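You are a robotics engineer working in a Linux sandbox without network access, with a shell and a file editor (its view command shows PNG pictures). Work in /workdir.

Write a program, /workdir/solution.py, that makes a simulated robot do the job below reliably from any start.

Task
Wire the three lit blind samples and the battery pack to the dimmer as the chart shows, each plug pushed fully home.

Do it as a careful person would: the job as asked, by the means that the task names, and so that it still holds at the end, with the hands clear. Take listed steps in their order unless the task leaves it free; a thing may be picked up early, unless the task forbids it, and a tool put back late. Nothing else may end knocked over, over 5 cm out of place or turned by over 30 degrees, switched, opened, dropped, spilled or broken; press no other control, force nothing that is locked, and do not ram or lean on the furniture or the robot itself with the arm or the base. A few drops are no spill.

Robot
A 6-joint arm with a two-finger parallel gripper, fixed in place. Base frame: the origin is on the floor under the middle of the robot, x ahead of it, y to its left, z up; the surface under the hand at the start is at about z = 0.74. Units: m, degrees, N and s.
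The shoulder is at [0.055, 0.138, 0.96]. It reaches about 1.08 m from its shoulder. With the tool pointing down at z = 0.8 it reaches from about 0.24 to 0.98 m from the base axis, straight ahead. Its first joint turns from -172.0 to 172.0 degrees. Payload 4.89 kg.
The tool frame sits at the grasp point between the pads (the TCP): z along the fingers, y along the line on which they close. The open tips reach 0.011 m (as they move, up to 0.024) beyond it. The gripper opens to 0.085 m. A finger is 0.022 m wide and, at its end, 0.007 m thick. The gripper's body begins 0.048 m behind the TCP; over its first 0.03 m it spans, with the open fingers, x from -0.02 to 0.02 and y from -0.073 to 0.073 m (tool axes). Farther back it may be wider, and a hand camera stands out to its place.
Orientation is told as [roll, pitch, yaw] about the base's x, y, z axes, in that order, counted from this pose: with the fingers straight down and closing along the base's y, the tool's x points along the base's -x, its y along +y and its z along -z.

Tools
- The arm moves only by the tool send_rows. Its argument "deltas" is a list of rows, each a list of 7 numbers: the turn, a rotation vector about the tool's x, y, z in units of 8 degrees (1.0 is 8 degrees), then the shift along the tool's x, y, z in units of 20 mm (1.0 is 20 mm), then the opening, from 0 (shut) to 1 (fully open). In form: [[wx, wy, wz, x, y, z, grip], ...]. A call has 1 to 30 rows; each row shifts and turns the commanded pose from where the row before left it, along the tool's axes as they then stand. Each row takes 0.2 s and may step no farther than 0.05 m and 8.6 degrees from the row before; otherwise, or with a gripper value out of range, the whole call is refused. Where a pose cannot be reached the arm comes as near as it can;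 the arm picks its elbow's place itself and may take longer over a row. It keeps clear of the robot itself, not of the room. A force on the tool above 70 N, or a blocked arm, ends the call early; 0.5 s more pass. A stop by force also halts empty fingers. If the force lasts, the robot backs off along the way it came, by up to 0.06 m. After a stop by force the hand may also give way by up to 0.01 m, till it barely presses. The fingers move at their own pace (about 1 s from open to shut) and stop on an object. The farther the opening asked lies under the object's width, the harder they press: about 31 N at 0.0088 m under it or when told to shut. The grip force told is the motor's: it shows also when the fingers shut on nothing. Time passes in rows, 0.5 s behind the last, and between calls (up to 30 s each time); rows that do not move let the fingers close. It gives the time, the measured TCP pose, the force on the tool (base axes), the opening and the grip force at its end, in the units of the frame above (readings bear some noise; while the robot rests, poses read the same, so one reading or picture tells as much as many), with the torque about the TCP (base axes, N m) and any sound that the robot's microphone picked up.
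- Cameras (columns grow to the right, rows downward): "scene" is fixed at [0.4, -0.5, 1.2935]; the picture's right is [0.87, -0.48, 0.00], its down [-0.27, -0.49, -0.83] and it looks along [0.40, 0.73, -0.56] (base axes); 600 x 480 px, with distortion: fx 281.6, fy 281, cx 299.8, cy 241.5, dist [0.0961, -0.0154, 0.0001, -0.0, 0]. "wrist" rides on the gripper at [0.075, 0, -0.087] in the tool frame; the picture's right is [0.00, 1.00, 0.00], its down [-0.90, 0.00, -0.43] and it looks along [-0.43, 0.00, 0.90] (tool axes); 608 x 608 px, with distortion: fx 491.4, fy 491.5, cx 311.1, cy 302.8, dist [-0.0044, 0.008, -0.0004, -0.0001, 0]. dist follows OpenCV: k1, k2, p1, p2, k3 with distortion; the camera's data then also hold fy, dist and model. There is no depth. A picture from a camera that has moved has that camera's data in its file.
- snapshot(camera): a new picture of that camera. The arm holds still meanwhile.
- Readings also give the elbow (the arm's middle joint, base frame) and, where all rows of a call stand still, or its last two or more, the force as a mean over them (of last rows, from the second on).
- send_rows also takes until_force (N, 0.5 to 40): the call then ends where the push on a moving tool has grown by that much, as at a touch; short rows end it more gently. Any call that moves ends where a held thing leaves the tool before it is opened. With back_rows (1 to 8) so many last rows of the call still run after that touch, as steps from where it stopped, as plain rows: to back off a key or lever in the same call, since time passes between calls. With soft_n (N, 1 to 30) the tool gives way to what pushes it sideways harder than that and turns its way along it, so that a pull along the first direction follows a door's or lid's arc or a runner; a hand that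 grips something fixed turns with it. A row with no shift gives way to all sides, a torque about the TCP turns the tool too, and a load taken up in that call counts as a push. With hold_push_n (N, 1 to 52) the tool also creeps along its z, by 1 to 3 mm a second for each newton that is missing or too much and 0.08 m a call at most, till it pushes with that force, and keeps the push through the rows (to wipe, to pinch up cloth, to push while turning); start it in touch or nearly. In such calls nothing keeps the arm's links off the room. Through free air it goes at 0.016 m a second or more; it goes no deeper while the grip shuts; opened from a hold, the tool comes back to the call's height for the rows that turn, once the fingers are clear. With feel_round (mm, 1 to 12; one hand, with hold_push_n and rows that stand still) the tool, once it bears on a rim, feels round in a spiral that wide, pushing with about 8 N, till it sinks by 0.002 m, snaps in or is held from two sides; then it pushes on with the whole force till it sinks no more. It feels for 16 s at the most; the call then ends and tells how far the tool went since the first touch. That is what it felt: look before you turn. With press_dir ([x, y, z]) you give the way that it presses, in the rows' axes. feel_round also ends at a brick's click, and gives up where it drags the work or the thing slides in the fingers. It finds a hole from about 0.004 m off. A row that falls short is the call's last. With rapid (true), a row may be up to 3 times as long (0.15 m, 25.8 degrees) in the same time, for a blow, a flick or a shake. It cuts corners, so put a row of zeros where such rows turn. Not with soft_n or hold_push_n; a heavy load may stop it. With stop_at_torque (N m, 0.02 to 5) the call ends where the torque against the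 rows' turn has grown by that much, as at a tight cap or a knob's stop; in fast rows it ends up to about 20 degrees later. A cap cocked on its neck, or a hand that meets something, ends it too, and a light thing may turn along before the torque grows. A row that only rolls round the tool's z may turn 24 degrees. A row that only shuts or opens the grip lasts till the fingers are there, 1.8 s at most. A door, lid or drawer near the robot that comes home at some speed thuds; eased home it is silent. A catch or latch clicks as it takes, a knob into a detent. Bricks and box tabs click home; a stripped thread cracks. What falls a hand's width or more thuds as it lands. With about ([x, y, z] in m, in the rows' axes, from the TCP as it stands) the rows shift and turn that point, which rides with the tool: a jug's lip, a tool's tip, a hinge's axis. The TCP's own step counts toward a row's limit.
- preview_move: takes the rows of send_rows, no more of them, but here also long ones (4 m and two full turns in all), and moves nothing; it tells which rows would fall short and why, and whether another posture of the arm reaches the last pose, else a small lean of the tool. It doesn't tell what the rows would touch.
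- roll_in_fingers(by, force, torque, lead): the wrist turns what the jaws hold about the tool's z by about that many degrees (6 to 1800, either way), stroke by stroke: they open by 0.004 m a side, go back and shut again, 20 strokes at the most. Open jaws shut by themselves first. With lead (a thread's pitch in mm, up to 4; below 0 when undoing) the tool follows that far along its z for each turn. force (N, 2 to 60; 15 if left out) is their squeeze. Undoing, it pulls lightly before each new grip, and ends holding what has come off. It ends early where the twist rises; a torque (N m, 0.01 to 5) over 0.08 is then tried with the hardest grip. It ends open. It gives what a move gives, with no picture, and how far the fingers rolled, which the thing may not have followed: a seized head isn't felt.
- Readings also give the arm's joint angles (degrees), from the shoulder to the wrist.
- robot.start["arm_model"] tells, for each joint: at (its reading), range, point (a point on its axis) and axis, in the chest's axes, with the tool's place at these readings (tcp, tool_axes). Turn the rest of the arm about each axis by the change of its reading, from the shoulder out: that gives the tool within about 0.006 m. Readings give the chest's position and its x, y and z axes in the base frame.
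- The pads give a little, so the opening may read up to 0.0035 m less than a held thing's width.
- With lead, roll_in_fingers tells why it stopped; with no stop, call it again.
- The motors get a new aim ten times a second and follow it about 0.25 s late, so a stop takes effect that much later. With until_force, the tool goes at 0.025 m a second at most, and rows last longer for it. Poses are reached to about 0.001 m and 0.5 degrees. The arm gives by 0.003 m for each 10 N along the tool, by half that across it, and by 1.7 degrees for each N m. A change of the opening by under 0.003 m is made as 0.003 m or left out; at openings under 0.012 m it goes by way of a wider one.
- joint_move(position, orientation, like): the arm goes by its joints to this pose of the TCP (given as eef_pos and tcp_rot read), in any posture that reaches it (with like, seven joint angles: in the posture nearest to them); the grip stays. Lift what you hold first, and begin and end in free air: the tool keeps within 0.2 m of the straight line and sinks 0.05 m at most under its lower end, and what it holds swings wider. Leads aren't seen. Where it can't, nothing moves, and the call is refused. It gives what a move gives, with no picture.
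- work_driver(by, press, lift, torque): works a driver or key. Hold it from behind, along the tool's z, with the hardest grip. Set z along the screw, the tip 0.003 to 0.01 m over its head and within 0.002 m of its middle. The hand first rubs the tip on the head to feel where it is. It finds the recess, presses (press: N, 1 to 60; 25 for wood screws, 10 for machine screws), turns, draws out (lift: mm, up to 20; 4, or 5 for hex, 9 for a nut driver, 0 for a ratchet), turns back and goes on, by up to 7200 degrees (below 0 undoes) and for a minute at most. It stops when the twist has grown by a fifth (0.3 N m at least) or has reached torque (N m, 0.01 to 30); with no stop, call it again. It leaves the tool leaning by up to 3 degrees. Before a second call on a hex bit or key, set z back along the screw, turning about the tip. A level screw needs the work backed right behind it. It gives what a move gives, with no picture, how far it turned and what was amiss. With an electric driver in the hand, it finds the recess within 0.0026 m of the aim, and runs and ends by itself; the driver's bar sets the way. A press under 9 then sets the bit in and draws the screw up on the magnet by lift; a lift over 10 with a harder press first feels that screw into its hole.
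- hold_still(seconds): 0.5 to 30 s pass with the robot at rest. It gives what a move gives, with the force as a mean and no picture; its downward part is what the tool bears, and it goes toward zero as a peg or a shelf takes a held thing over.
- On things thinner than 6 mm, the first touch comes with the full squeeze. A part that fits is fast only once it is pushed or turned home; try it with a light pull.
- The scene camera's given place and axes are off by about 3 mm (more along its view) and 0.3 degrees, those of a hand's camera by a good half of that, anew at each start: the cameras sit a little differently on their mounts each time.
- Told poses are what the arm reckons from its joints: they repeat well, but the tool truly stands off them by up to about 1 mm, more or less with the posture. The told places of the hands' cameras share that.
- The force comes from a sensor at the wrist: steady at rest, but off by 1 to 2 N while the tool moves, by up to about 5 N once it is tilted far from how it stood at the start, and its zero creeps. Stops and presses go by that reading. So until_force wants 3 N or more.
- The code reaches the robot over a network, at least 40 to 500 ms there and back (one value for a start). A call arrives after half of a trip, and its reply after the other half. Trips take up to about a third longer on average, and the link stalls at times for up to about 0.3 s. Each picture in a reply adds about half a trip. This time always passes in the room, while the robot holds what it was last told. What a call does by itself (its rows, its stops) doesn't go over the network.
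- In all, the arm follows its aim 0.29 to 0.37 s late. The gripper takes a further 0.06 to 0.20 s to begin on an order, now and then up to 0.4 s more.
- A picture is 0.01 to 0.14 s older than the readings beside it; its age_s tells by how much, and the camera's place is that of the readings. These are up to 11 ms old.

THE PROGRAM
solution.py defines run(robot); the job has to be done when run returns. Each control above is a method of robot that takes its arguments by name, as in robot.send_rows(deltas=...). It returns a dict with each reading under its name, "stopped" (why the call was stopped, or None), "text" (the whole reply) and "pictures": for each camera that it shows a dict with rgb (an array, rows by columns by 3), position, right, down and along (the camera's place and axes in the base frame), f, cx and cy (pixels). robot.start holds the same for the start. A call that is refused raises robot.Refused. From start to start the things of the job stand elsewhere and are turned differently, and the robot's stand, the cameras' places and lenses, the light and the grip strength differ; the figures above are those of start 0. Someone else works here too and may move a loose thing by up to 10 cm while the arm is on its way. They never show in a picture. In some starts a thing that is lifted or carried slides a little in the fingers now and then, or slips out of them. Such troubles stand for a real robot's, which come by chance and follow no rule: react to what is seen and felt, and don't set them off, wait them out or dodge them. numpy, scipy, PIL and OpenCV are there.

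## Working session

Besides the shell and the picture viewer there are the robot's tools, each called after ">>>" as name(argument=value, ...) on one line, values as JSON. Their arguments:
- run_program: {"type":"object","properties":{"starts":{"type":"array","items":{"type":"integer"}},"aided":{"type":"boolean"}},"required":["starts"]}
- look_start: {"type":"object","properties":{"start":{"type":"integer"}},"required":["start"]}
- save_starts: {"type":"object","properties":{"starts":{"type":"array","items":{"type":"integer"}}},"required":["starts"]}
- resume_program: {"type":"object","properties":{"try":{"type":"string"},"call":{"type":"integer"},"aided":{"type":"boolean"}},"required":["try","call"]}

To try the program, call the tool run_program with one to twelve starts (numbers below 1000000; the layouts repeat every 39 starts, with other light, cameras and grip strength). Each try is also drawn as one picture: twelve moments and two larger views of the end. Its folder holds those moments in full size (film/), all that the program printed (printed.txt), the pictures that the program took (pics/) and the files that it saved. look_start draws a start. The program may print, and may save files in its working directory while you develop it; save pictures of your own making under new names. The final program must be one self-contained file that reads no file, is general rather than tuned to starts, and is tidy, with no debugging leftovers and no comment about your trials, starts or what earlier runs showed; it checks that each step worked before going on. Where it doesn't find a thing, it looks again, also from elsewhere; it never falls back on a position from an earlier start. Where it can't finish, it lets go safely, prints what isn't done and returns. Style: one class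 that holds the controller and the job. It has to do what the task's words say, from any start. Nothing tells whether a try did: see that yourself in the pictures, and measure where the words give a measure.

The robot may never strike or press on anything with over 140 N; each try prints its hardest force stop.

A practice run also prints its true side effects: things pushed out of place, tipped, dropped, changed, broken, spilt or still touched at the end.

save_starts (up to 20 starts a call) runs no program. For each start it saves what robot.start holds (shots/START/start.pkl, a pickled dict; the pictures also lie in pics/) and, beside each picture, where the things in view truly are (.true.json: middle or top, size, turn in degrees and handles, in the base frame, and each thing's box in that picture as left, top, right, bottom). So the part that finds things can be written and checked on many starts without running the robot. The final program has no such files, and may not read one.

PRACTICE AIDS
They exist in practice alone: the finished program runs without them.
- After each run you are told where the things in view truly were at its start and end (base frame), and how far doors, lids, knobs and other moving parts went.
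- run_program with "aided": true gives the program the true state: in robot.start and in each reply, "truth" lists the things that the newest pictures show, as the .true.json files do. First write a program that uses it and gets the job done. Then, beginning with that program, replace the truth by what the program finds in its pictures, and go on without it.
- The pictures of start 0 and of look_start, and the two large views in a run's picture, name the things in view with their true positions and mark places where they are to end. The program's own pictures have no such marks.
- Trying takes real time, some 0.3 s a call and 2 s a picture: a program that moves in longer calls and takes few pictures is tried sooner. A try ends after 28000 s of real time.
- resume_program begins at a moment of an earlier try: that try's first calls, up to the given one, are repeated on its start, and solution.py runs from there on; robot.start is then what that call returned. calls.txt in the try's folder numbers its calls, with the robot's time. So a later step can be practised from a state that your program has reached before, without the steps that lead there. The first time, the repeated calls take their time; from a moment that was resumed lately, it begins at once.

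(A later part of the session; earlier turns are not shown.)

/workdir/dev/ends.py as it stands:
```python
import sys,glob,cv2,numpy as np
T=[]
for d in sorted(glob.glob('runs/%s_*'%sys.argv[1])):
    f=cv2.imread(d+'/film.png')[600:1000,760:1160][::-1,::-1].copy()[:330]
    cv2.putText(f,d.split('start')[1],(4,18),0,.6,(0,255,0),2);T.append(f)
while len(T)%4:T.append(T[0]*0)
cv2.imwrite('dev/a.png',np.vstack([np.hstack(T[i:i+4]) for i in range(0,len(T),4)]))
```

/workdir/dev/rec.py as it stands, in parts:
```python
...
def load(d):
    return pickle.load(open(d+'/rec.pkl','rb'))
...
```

View /workdir/dev/a.png

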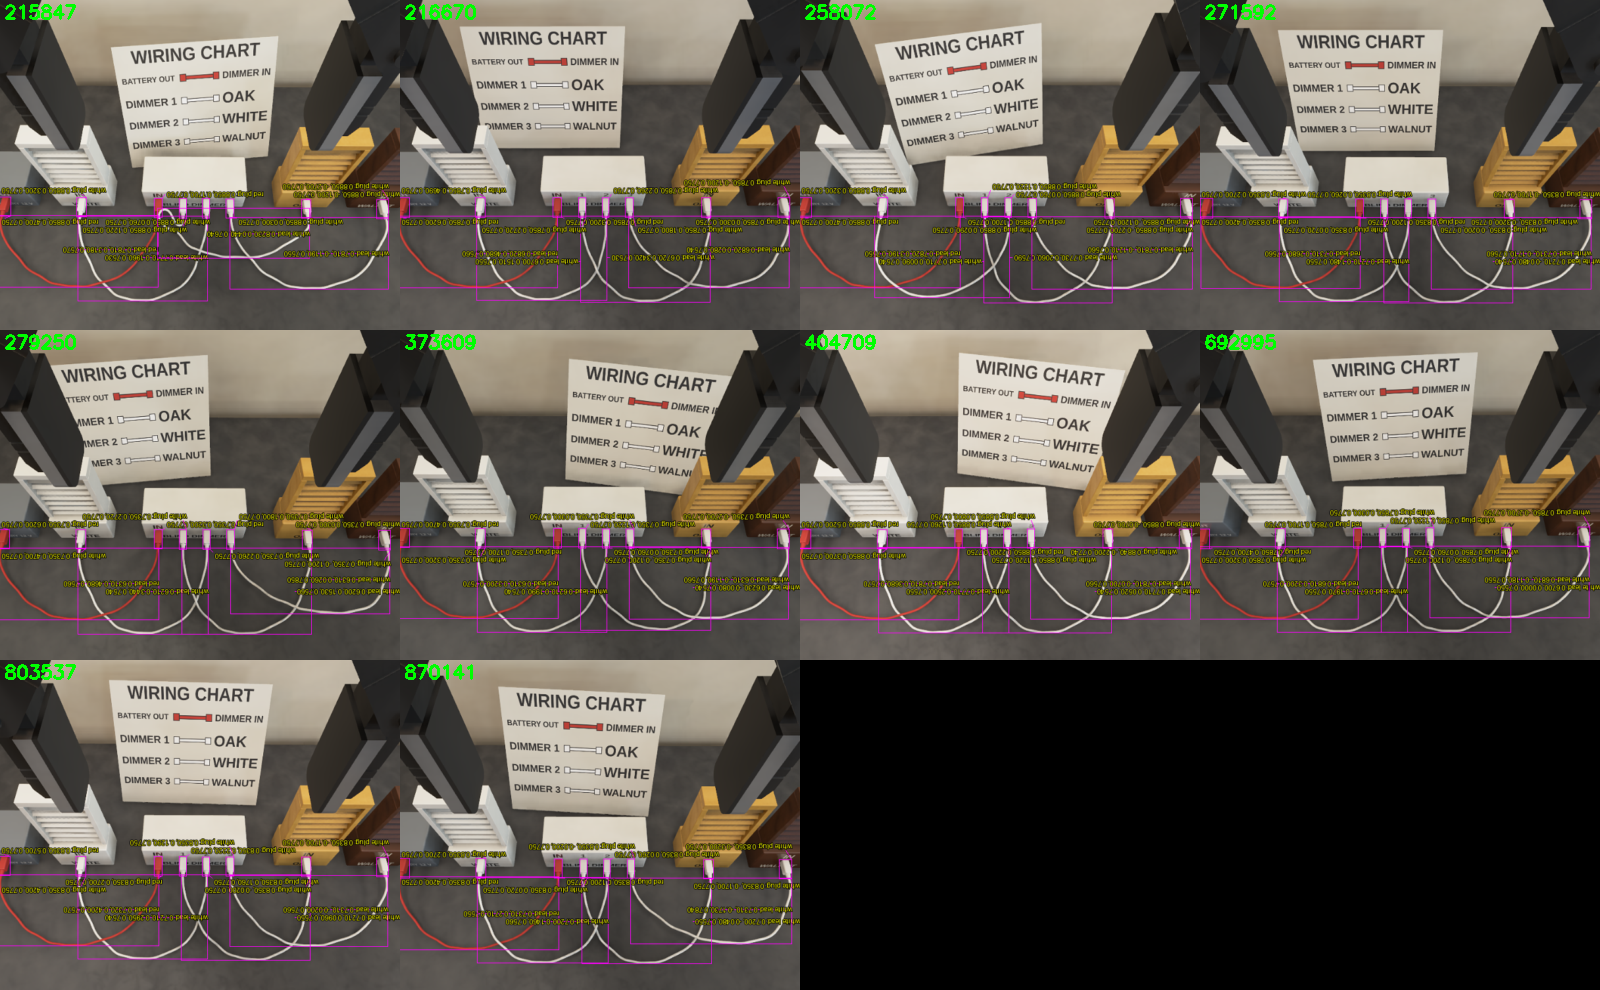

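>>> run_program(starts=[265593,236050,886497,255523,493652,385726,31465,465478,534131,216020])

```text
start 265593: the program ran to its end; ended at 646 s after 369 calls; force stops 0; side effects: none; picture: runs/018_start265593/film.png
truly, at the start (base frame, m): red lead middle [0.648, 0.409, 0.743]; red plug middle [0.793, 0.406, 0.746], turned -122.0 degrees; red plug middle [0.713, 0.279, 0.746], turned -122.0 degrees; white lead middle [0.71, 0.087, 0.743]; white plug middle [0.778, 0.21, 0.746], turned -61.0 degrees; white plug middle [0.86, 0.085, 0.746], turned -67.0 degrees; white lead middle [0.717, 0.082, 0.744]; white plug middle [0.845, 0.153, 0.746], turned -94.0 degrees; white plug middle [0.836, 0.001, 0.746], turned -89.0 degrees; white lead middle [0.71, -0.155, 0.743]; white plug middle [0.81, -0.048, 0.746], turned -74.0 degrees; white plug middle [0.851, -0.192, 0.746], turned -74.0 degrees
truly, at the end (base frame, m): red lead middle [0.781, 0.368, 0.756]; red plug middle [0.885, 0.52, 0.775], turned -90.0 degrees; red plug middle [0.885, 0.22, 0.775], turned -90.0 degrees; white lead middle [0.771, 0.243, 0.754]; white plug middle [0.885, 0.37, 0.775], turned -90.0 degrees; white plug middle [0.885, 0.126, 0.775], turned -90.0 degrees; white lead middle [0.77, 0.052, 0.756]; white plug middle [0.885, 0.172, 0.775], turned -89.0 degrees; white plug middle [0.885, -0.07, 0.775], turned -91.0 degrees; white lead middle [0.78, -0.072, 0.785]; white plug middle [0.885, 0.08, 0.775], turned -89.0 degrees; white plug middle [0.885, -0.22, 0.775], turned -91.0 degrees

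start 236050: the program ran to its end; ended at 567 s after 321 calls; force stops 0; side effects: none; picture: runs/018_start236050/film.png
truly, at the start (base frame, m): red lead middle [0.609, 0.472, 0.743]; red plug middle [0.753, 0.492, 0.746], turned -113.0 degrees; red plug middle [0.694, 0.354, 0.746], turned -113.0 degrees; white lead middle [0.639, 0.277, 0.744]; white plug middle [0.784, 0.288, 0.746], turned -117.0 degrees; white plug middle [0.717, 0.154, 0.746], turned -117.0 degrees; white lead middle [0.658, 0.162, 0.743]; white plug middle [0.804, 0.162, 0.746], turned -121.0 degrees; white plug middle [0.726, 0.033, 0.746], turned -121.0 degrees; white lead middle [0.562, -0.122, 0.743]; white plug middle [0.707, -0.104, 0.746], turned -114.0 degrees; white plug middle [0.645, -0.241, 0.746], turned -114.0 degrees
truly, at the end (base frame, m): red lead middle [0.731, 0.32, 0.757]; red plug middle [0.835, 0.47, 0.775], turned -90.0 degrees; red plug middle [0.835, 0.17, 0.775], turned -90.0 degrees; white lead middle [0.721, 0.196, 0.754]; white plug middle [0.835, 0.32, 0.775], turned -90.0 degrees; white plug middle [0.835, 0.076, 0.775], turned -90.0 degrees; white lead middle [0.721, -0.002, 0.754]; white plug middle [0.835, 0.122, 0.775], turned -90.0 degrees; white plug middle [0.835, -0.12, 0.775], turned -90.0 degrees; white lead middle [0.731, -0.121, 0.756]; white plug middle [0.835, 0.03, 0.775], turned -90.0 degrees; white plug middle [0.835, -0.27, 0.775], turned -90.0 degrees

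start 886497: the program ran to its end; ended at 606 s after 344 calls; force stops 0; side effects: none; picture: runs/018_start886497/film.png
truly, at the start (base frame, m): red lead middle [0.546, 0.419, 0.743]; red plug middle [0.691, 0.432, 0.746], turned -116.0 degrees; red plug middle [0.625, 0.297, 0.746], turned -116.0 degrees; white lead middle [0.504, 0.082, 0.743]; white plug middle [0.635, 0.147, 0.746], turned -95.0 degrees; white plug middle [0.621, -0.003, 0.746], turned -94.0 degrees; white lead middle [0.513, -0.038, 0.744]; white plug middle [0.632, 0.045, 0.746], turned -87.0 degrees; white plug middle [0.641, -0.105, 0.746], turned -87.0 degrees; white lead middle [0.518, -0.323, 0.743]; white plug middle [0.606, -0.208, 0.746], turned -69.0 degrees; white plug middle [0.661, -0.347, 0.746], turned -69.0 degrees
truly, at the end (base frame, m): red lead middle [0.631, 0.27, 0.757]; red plug middle [0.735, 0.42, 0.775], turned -90.0 degrees; red plug middle [0.735, 0.12, 0.775], turned -90.0 degrees; white lead middle [0.621, 0.145, 0.754]; white plug middle [0.735, 0.27, 0.775], turned -90.0 degrees; white plug middle [0.735, 0.026, 0.775], turned -90.0 degrees; white lead middle [0.62, -0.049, 0.755]; white plug middle [0.735, 0.072, 0.775], turned -90.0 degrees; white plug middle [0.735, -0.17, 0.775], turned -90.0 degrees; white lead middle [0.631, -0.171, 0.756]; white plug middle [0.735, -0.021, 0.775], turned -89.0 degrees; white plug middle [0.735, -0.32, 0.775], turned -90.0 degrees

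start 255523: the program ran to its end; ended at 534 s after 321 calls; force stops 0; side effects: none; picture: runs/018_start255523/film.png
truly, at the start (base frame, m): red lead middle [0.532, 0.389, 0.744]; red plug middle [0.653, 0.477, 0.746], turned -85.0 degrees; red plug middle [0.658, 0.32, 0.746], turned -83.0 degrees; white lead middle [0.611, 0.278, 0.743]; white plug middle [0.752, 0.316, 0.746], turned -108.0 degrees; white plug middle [0.71, 0.171, 0.746], turned -106.0 degrees; white lead middle [0.596, 0.019, 0.743]; white plug middle [0.727, 0.083, 0.746], turned -95.0 degrees; white plug middle [0.714, -0.066, 0.746], turned -95.0 degrees; white lead middle [0.482, -0.114, 0.743]; white plug middle [0.578, -0.005, 0.747], turned -73.0 degrees; white plug middle [0.623, -0.148, 0.746], turned -73.0 degrees
truly, at the end (base frame, m): red lead middle [0.681, 0.32, 0.757]; red plug middle [0.785, 0.47, 0.775], turned -90.0 degrees; red plug middle [0.785, 0.17, 0.775], turned -90.0 degrees; white lead middle [0.671, 0.199, 0.755]; white plug middle [0.785, 0.32, 0.775], turned -90.0 degrees; white plug middle [0.785, 0.076, 0.775], turned -90.0 degrees; white lead middle [0.67, 0.001, 0.754]; white plug middle [0.785, 0.122, 0.775], turned -90.0 degrees; white plug middle [0.785, -0.12, 0.775], turned -91.0 degrees; white lead middle [0.681, -0.119, 0.756]; white plug middle [0.785, 0.029, 0.775], turned -89.0 degrees; white plug middle [0.784, -0.27, 0.775], turned -90.0 degrees

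start 493652: the program ran to its end; ended at 600 s after 389 calls; force stops 0; side effects: none; picture: runs/018_start493652/film.png
truly, at the start (base frame, m): red lead middle [0.637, 0.264, 0.744]; red plug middle [0.727, 0.378, 0.746], turned -70.0 degrees; white lead middle [0.617, 0.217, 0.743]; white plug middle [0.748, 0.282, 0.746], turned -95.0 degrees; white plug middle [0.736, 0.132, 0.746], turned -95.0 degrees; white lead middle [0.64, 0.001, 0.743]; white plug middle [0.767, 0.073, 0.746], turned -92.0 degrees; white plug middle [0.762, -0.077, 0.746], turned -92.0 degrees; white lead middle [0.637, -0.223, 0.743]; white plug middle [0.734, -0.115, 0.746], turned -73.0 degrees; white plug middle [0.778, -0.258, 0.746], turned -73.0 degrees
truly, at the end (base frame, m): red lead middle [0.731, 0.318, 0.757]; red plug middle [0.835, 0.47, 0.775], turned -90.0 degrees; red plug middle [0.835, 0.17, 0.775], turned -90.0 degrees; white lead middle [0.721, 0.2, 0.754]; white plug middle [0.835, 0.32, 0.775], turned -90.0 degrees; white plug middle [0.835, 0.076, 0.775], turned -90.0 degrees; white lead middle [0.72, -0.001, 0.755]; white plug middle [0.835, 0.122, 0.775], turned -90.0 degrees; white plug middle [0.835, -0.12, 0.775], turned -90.0 degrees; white lead middle [0.731, -0.121, 0.756]; white plug middle [0.835, 0.03, 0.775], turned -90.0 degrees; white plug middle [0.835, -0.27, 0.775], turned -90.0 degrees

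start 385726: the program ran to its end; ended at 706 s after 348 calls; force stops 0; side effects: none; picture: runs/018_start385726/film.png
truly, at the start (base frame, m): red lead middle [0.494, 0.276, 0.744]; red plug middle [0.615, 0.357, 0.746], turned -87.0 degrees; red plug middle [0.622, 0.207, 0.747], turned -88.0 degrees; white lead middle [0.581, 0.267, 0.743]; white plug middle [0.725, 0.246, 0.746], turned -129.0 degrees; white plug middle [0.63, 0.13, 0.746], turned -129.0 degrees; white lead middle [0.581, -0.076, 0.743]; white plug middle [0.638, 0.057, 0.746], turned -53.0 degrees; white plug middle [0.726, -0.063, 0.746], turned -57.0 degrees; white lead middle [0.589, -0.224, 0.743]; white plug middle [0.72, -0.176, 0.746], turned -101.0 degrees; white plug middle [0.705, -0.315, 0.746], turned -106.0 degrees
truly, at the end (base frame, m): red lead middle [0.681, 0.318, 0.757]; red plug middle [0.785, 0.47, 0.775], turned -90.0 degrees; red plug middle [0.785, 0.17, 0.775], turned -90.0 degrees; white lead middle [0.671, 0.199, 0.754]; white plug middle [0.785, 0.319, 0.775], turned -89.0 degrees; white plug middle [0.785, 0.076, 0.775], turned -91.0 degrees; white lead middle [0.67, 0.003, 0.755]; white plug middle [0.785, 0.122, 0.775], turned -90.0 degrees; white plug middle [0.785, -0.12, 0.775], turned -90.0 degrees; white lead middle [0.681, -0.12, 0.756]; white plug middle [0.785, 0.03, 0.775], turned -90.0 degrees; white plug middle [0.784, -0.27, 0.775], turned -90.0 degrees

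start 31465: the program ran to its end; ended at 503 s after 318 calls; force stops 0; side effects: none; picture: runs/018_start31465/film.png
truly, at the start (base frame, m): red lead middle [0.597, 0.422, 0.743]; red plug middle [0.742, 0.438, 0.746], turned -115.0 degrees; red plug middle [0.678, 0.302, 0.747], turned -116.0 degrees; white lead middle [0.647, 0.257, 0.743]; white plug middle [0.781, 0.314, 0.746], turned -98.0 degrees; white plug middle [0.76, 0.165, 0.746], turned -98.0 degrees; white lead middle [0.636, 0.004, 0.744]; white plug middle [0.692, 0.139, 0.746], turned -54.0 degrees; white plug middle [0.78, 0.018, 0.746], turned -54.0 degrees; white lead middle [0.6, -0.124, 0.743]; white plug middle [0.736, -0.077, 0.747], turned -103.0 degrees; white plug middle [0.707, -0.224, 0.746], turned -102.0 degrees
truly, at the end (base frame, m): red lead middle [0.731, 0.37, 0.757]; red plug middle [0.835, 0.52, 0.775], turned -89.0 degrees; red plug middle [0.835, 0.22, 0.775], turned -90.0 degrees; white lead middle [0.721, 0.249, 0.754]; white plug middle [0.835, 0.37, 0.775], turned -90.0 degrees; white plug middle [0.835, 0.126, 0.775], turned -90.0 degrees; white lead middle [0.72, 0.05, 0.756]; white plug middle [0.835, 0.172, 0.775], turned -90.0 degrees; white plug middle [0.835, -0.07, 0.775], turned -90.0 degrees; white lead middle [0.731, -0.071, 0.755]; white plug middle [0.835, 0.08, 0.775], turned -90.0 degrees; white plug middle [0.835, -0.22, 0.775], turned -91.0 degrees

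start 465478: the program ran to its end; ended at 637 s after 347 calls; force stops 0; side effects: none; picture: runs/018_start465478/film.png
truly, at the start (base frame, m): red lead middle [0.615, 0.362, 0.743]; red plug middle [0.674, 0.495, 0.746], turned -55.0 degrees; red plug middle [0.76, 0.372, 0.747], turned -56.0 degrees; white lead middle [0.669, 0.268, 0.744]; white plug middle [0.807, 0.316, 0.746], turned -102.0 degrees; white plug middle [0.775, 0.17, 0.746], turned -102.0 degrees; white lead middle [0.706, 0.043, 0.743]; white plug middle [0.822, 0.13, 0.746], turned -84.0 degrees; white plug middle [0.837, -0.019, 0.746], turned -84.0 degrees; white lead middle [0.608, -0.191, 0.743]; white plug middle [0.657, -0.054, 0.746], turned -51.0 degrees; white plug middle [0.752, -0.17, 0.746], turned -51.0 degrees
truly, at the end (base frame, m): red lead middle [0.782, 0.369, 0.754]; red plug middle [0.885, 0.52, 0.775], turned -90.0 degrees; red plug middle [0.885, 0.22, 0.775], turned -90.0 degrees; white lead middle [0.771, 0.248, 0.754]; white plug middle [0.885, 0.369, 0.775], turned -89.0 degrees; white plug middle [0.885, 0.126, 0.775], turned -90.0 degrees; white lead middle [0.771, 0.054, 0.754]; white plug middle [0.885, 0.172, 0.775], turned -90.0 degrees; white plug middle [0.885, -0.07, 0.775], turned -90.0 degrees; white lead middle [0.781, -0.072, 0.756]; white plug middle [0.885, 0.079, 0.775], turned -89.0 degrees; white plug middle [0.885, -0.22, 0.775], turned -91.0 degrees

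start 534131: the program ran to its end; ended at 642 s after 346 calls; force stops 0; side effects: none; picture: runs/018_start534131/film.png
truly, at the start (base frame, m): red lead middle [0.579, 0.317, 0.744]; red plug middle [0.721, 0.35, 0.746], turned -108.0 degrees; red plug middle [0.674, 0.207, 0.746], turned -106.0 degrees; white lead middle [0.61, 0.189, 0.743]; white plug middle [0.724, 0.281, 0.746], turned -83.0 degrees; white plug middle [0.743, 0.132, 0.746], turned -83.0 degrees; white lead middle [0.621, -0.019, 0.743]; white plug middle [0.742, 0.063, 0.746], turned -87.0 degrees; white plug middle [0.749, -0.087, 0.746], turned -87.0 degrees; white lead middle [0.593, -0.186, 0.743]; white plug middle [0.728, -0.131, 0.746], turned -99.0 degrees; white plug middle [0.705, -0.279, 0.746], turned -99.0 degrees
truly, at the end (base frame, m): red lead middle [0.731, 0.318, 0.757]; red plug middle [0.835, 0.47, 0.775], turned -90.0 degrees; red plug middle [0.835, 0.17, 0.775], turned -90.0 degrees; white lead middle [0.721, 0.201, 0.754]; white plug middle [0.835, 0.32, 0.775], turned -90.0 degrees; white plug middle [0.835, 0.076, 0.775], turned -90.0 degrees; white lead middle [0.72, 0.001, 0.756]; white plug middle [0.835, 0.122, 0.775], turned -90.0 degrees; white plug middle [0.835, -0.12, 0.775], turned -90.0 degrees; white lead middle [0.731, -0.124, 0.784]; white plug middle [0.835, 0.03, 0.775], turned -90.0 degrees; white plug middle [0.835, -0.27, 0.775], turned -90.0 degrees

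start 216020: the program ran to its end; ended at 616 s after 367 calls; force stops 0; side effects: none; picture: runs/018_start216020/film.png
truly, at the start (base frame, m): red lead middle [0.601, 0.435, 0.743]; red plug middle [0.747, 0.436, 0.746], turned -121.0 degrees; red plug middle [0.67, 0.307, 0.746], turned -121.0 degrees; white lead middle [0.666, 0.209, 0.743]; white plug middle [0.793, 0.285, 0.746], turned -90.0 degrees; white plug middle [0.788, 0.135, 0.746], turned -88.0 degrees; white lead middle [0.639, 0.049, 0.744]; white plug middle [0.706, 0.179, 0.747], turned -59.0 degrees; white plug middle [0.784, 0.05, 0.747], turned -57.0 degrees; white lead middle [0.653, -0.024, 0.744]; white plug middle [0.797, 0.0, 0.746], turned -111.0 degrees; white plug middle [0.741, -0.14, 0.746], turned -112.0 degrees
truly, at the end (base frame, m): red lead middle [0.731, 0.418, 0.756]; red plug middle [0.835, 0.57, 0.775], turned -89.0 degrees; red plug middle [0.835, 0.27, 0.775], turned -90.0 degrees; white lead middle [0.722, 0.295, 0.753]; white plug middle [0.835, 0.42, 0.775], turned -89.0 degrees; white plug middle [0.835, 0.176, 0.775], turned -90.0 degrees; white lead middle [0.721, 0.1, 0.754]; white plug middle [0.835, 0.222, 0.775], turned -90.0 degrees; white plug middle [0.835, -0.02, 0.775], turned -90.0 degrees; white lead middle [0.731, -0.02, 0.756]; white plug middle [0.835, 0.13, 0.775], turned -90.0 degrees; white plug middle [0.835, -0.17, 0.775], turned -90.0 degrees
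```

```bash
cd /workdir; cmp solution.py dev/final_v1.py && echo same; cat runs/018_*/printed.txt | wc -c; python3 dev/ends.py 018; cat > dev/t24.py <<'E'
import glob,json,numpy as np,cv2,sys
sys.path.insert(0,'.')
rows=[]
for d in sorted(glob.glob('runs/01[678]_*')):
    seq='';held=[]
    for f in sorted(glob.glob(d+'/pics/*_wrist.json')):
        j=json.load(open(f)); j=j.get('camera',j)
        r,dn,al,p=(np.array(j[k],float) for k in('right','down','along','position'))
        z=.43*-dn+.9*al; x=-.9*dn-.43*al; tcp=p-.075*x+.087*z
        lean=np.degrees(np.arccos(np.clip(-z[2]/np.linalg.norm(z),-1,1)))
        k='h' if tcp[2]<.803 and 20<lean<45 and abs(r[0])<.06 and 'm' in seq else 'm' if tcp[2]>1.02 and len(seq)>20 and lean<12 else 'i' if tcp[2]<.87 and 'm' in seq else 's' if 'm' in seq else '.'
        seq+=k
        if k=='h': held.append(f[:-5]+'.png')
    import re
    print(d[5:],'held',seq.count('h'),'inspects',seq.count('i')/2,'seat checks',seq.count('s')/2)
    if '018' in d[:9]:
        T=[cv2.resize(cv2.imread(f)[250:560,200:420],(132,186),interpolation=cv2.INTER_AREA) for f in held][:10]
        T+=[T[0]*0]*(10-len(T)); rows.append(np.hstack(T)[20:150])
cv2.imwrite('dev/b.png',np.vstack(rows))
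E
python3 dev/t24.py
```

```text
same
0
016_start10709 held 8 inspects 9.0 seat checks 8.0
016_start165825 held 8 inspects 8.0 seat checks 8.0
016_start172919 held 8 inspects 8.0 seat checks 8.0
016_start181251 held 8 inspects 9.0 seat checks 8.0
016_start207839 held 8 inspects 8.0 seat checks 8.0
016_start572378 held 8 inspects 10.0 seat checks 8.0
016_start6179 held 8 inspects 9.0 seat checks 8.0
016_start792963 held 8 inspects 10.0 seat checks 7.5
016_start793577 held 8 inspects 12.5 seat checks 7.5
016_start95856 held 8 inspects 9.5 seat checks 8.5
017_start215847 held 8 inspects 8.0 seat checks 8.0
017_start216670 held 8 inspects 9.0 seat checks 7.5
017_start258072 held 8 inspects 9.0 seat checks 8.0
017_start271592 held 8 inspects 9.0 seat checks 11.0
017_start279250 held 8 inspects 9.0 seat checks 8.0
017_start373609 held 8 inspects 9.0 seat checks 8.0
017_start404709 held 8 inspects 8.5 seat checks 7.5
017_start692995 held 8 inspects 8.0 seat checks 8.0
017_start803537 held 8 inspects 11.0 seat checks 9.0
017_start870141 held 8 inspects 8.0 seat checks 8.0
018_start216020 held 8 inspects 10.5 seat checks 7.5
018_start236050 held 8 inspects 8.0 seat checks 8.0
018_start255523 held 8 inspects 8.0 seat checks 8.0
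018_start265593 held 8 inspects 10.5 seat checks 7.5
018_start31465 held 8 inspects 8.0 seat checks 8.0
018_start385726 held 8 inspects 9.0 seat checks 8.0
018_start465478 held 8 inspects 9.5 seat checks 7.5
018_start493652 held 8 inspects 9.0 seat checks 11.0
018_start534131 held 8 inspects 9.0 seat checks 8.0
018_start886497 held 8 inspects 8.0 seat checks 10.0
```

View /workdir/dev/a.png

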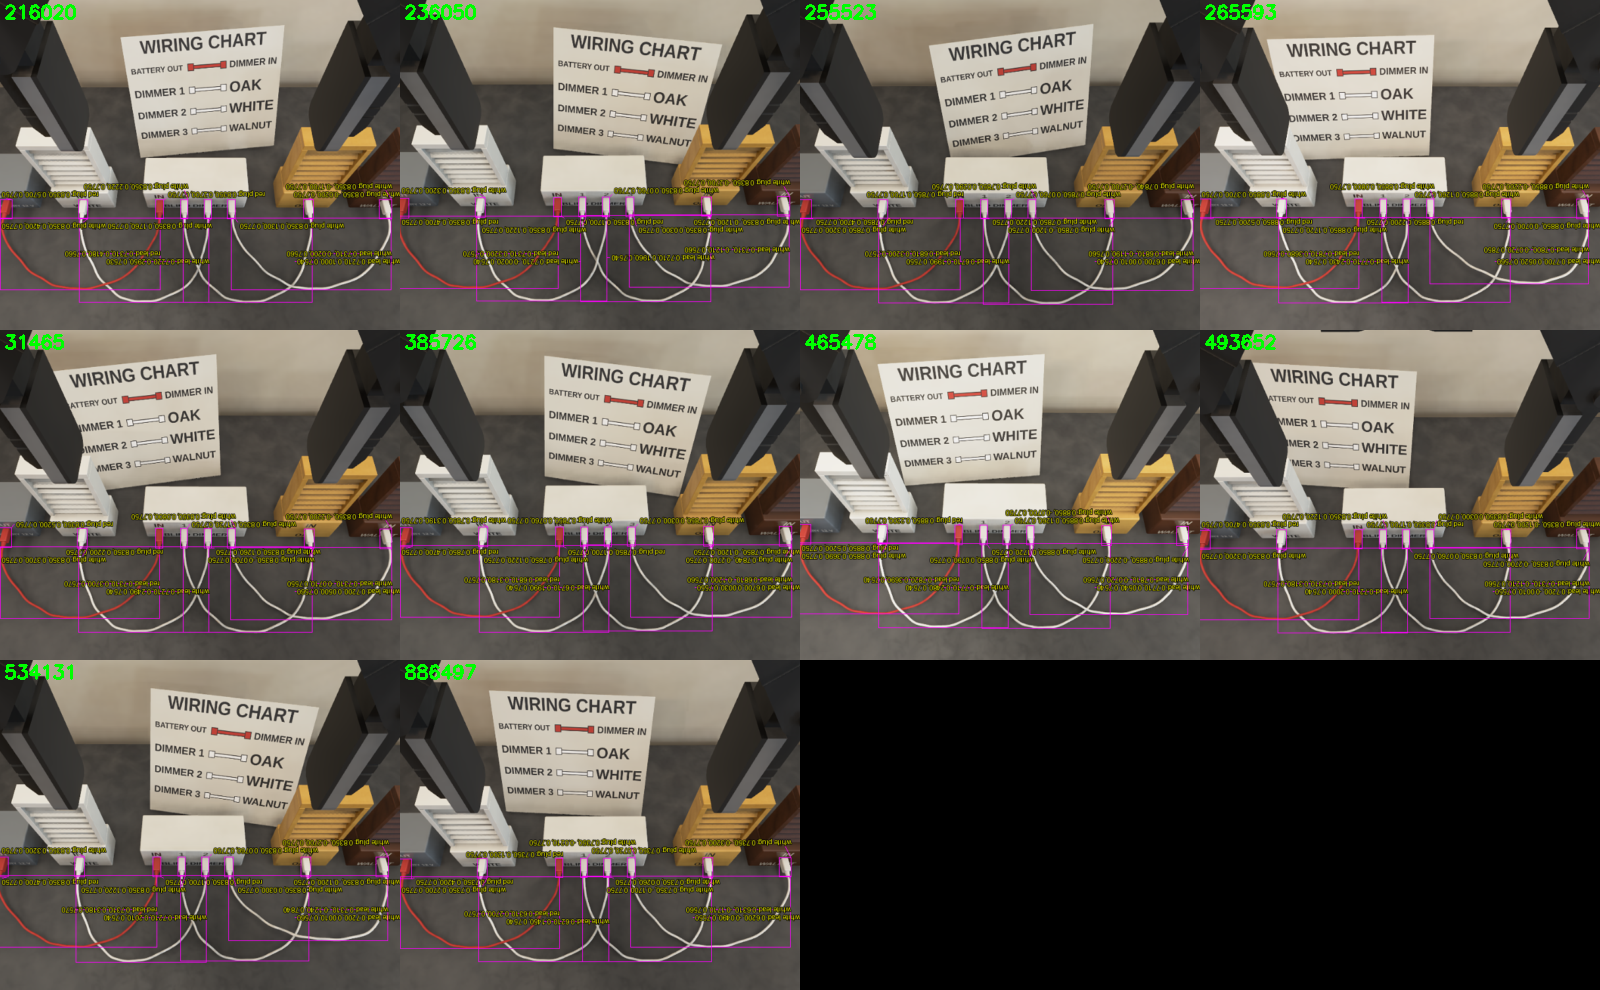

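View /workdir/dev/b.png

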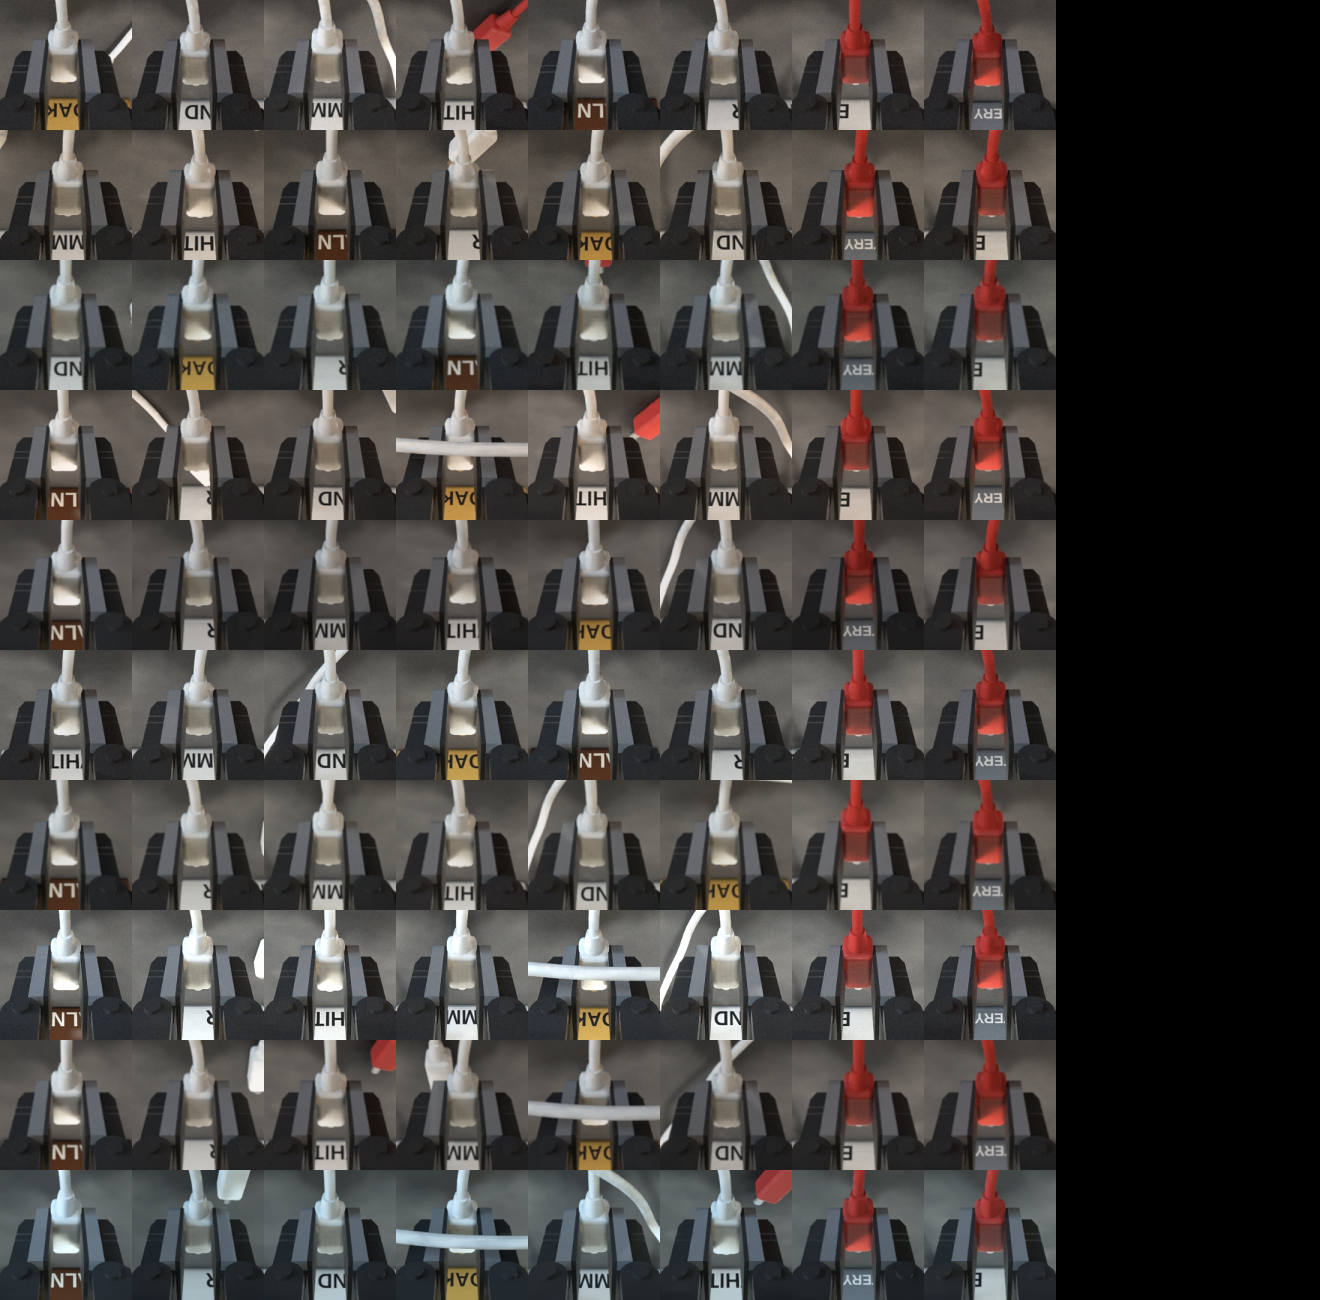

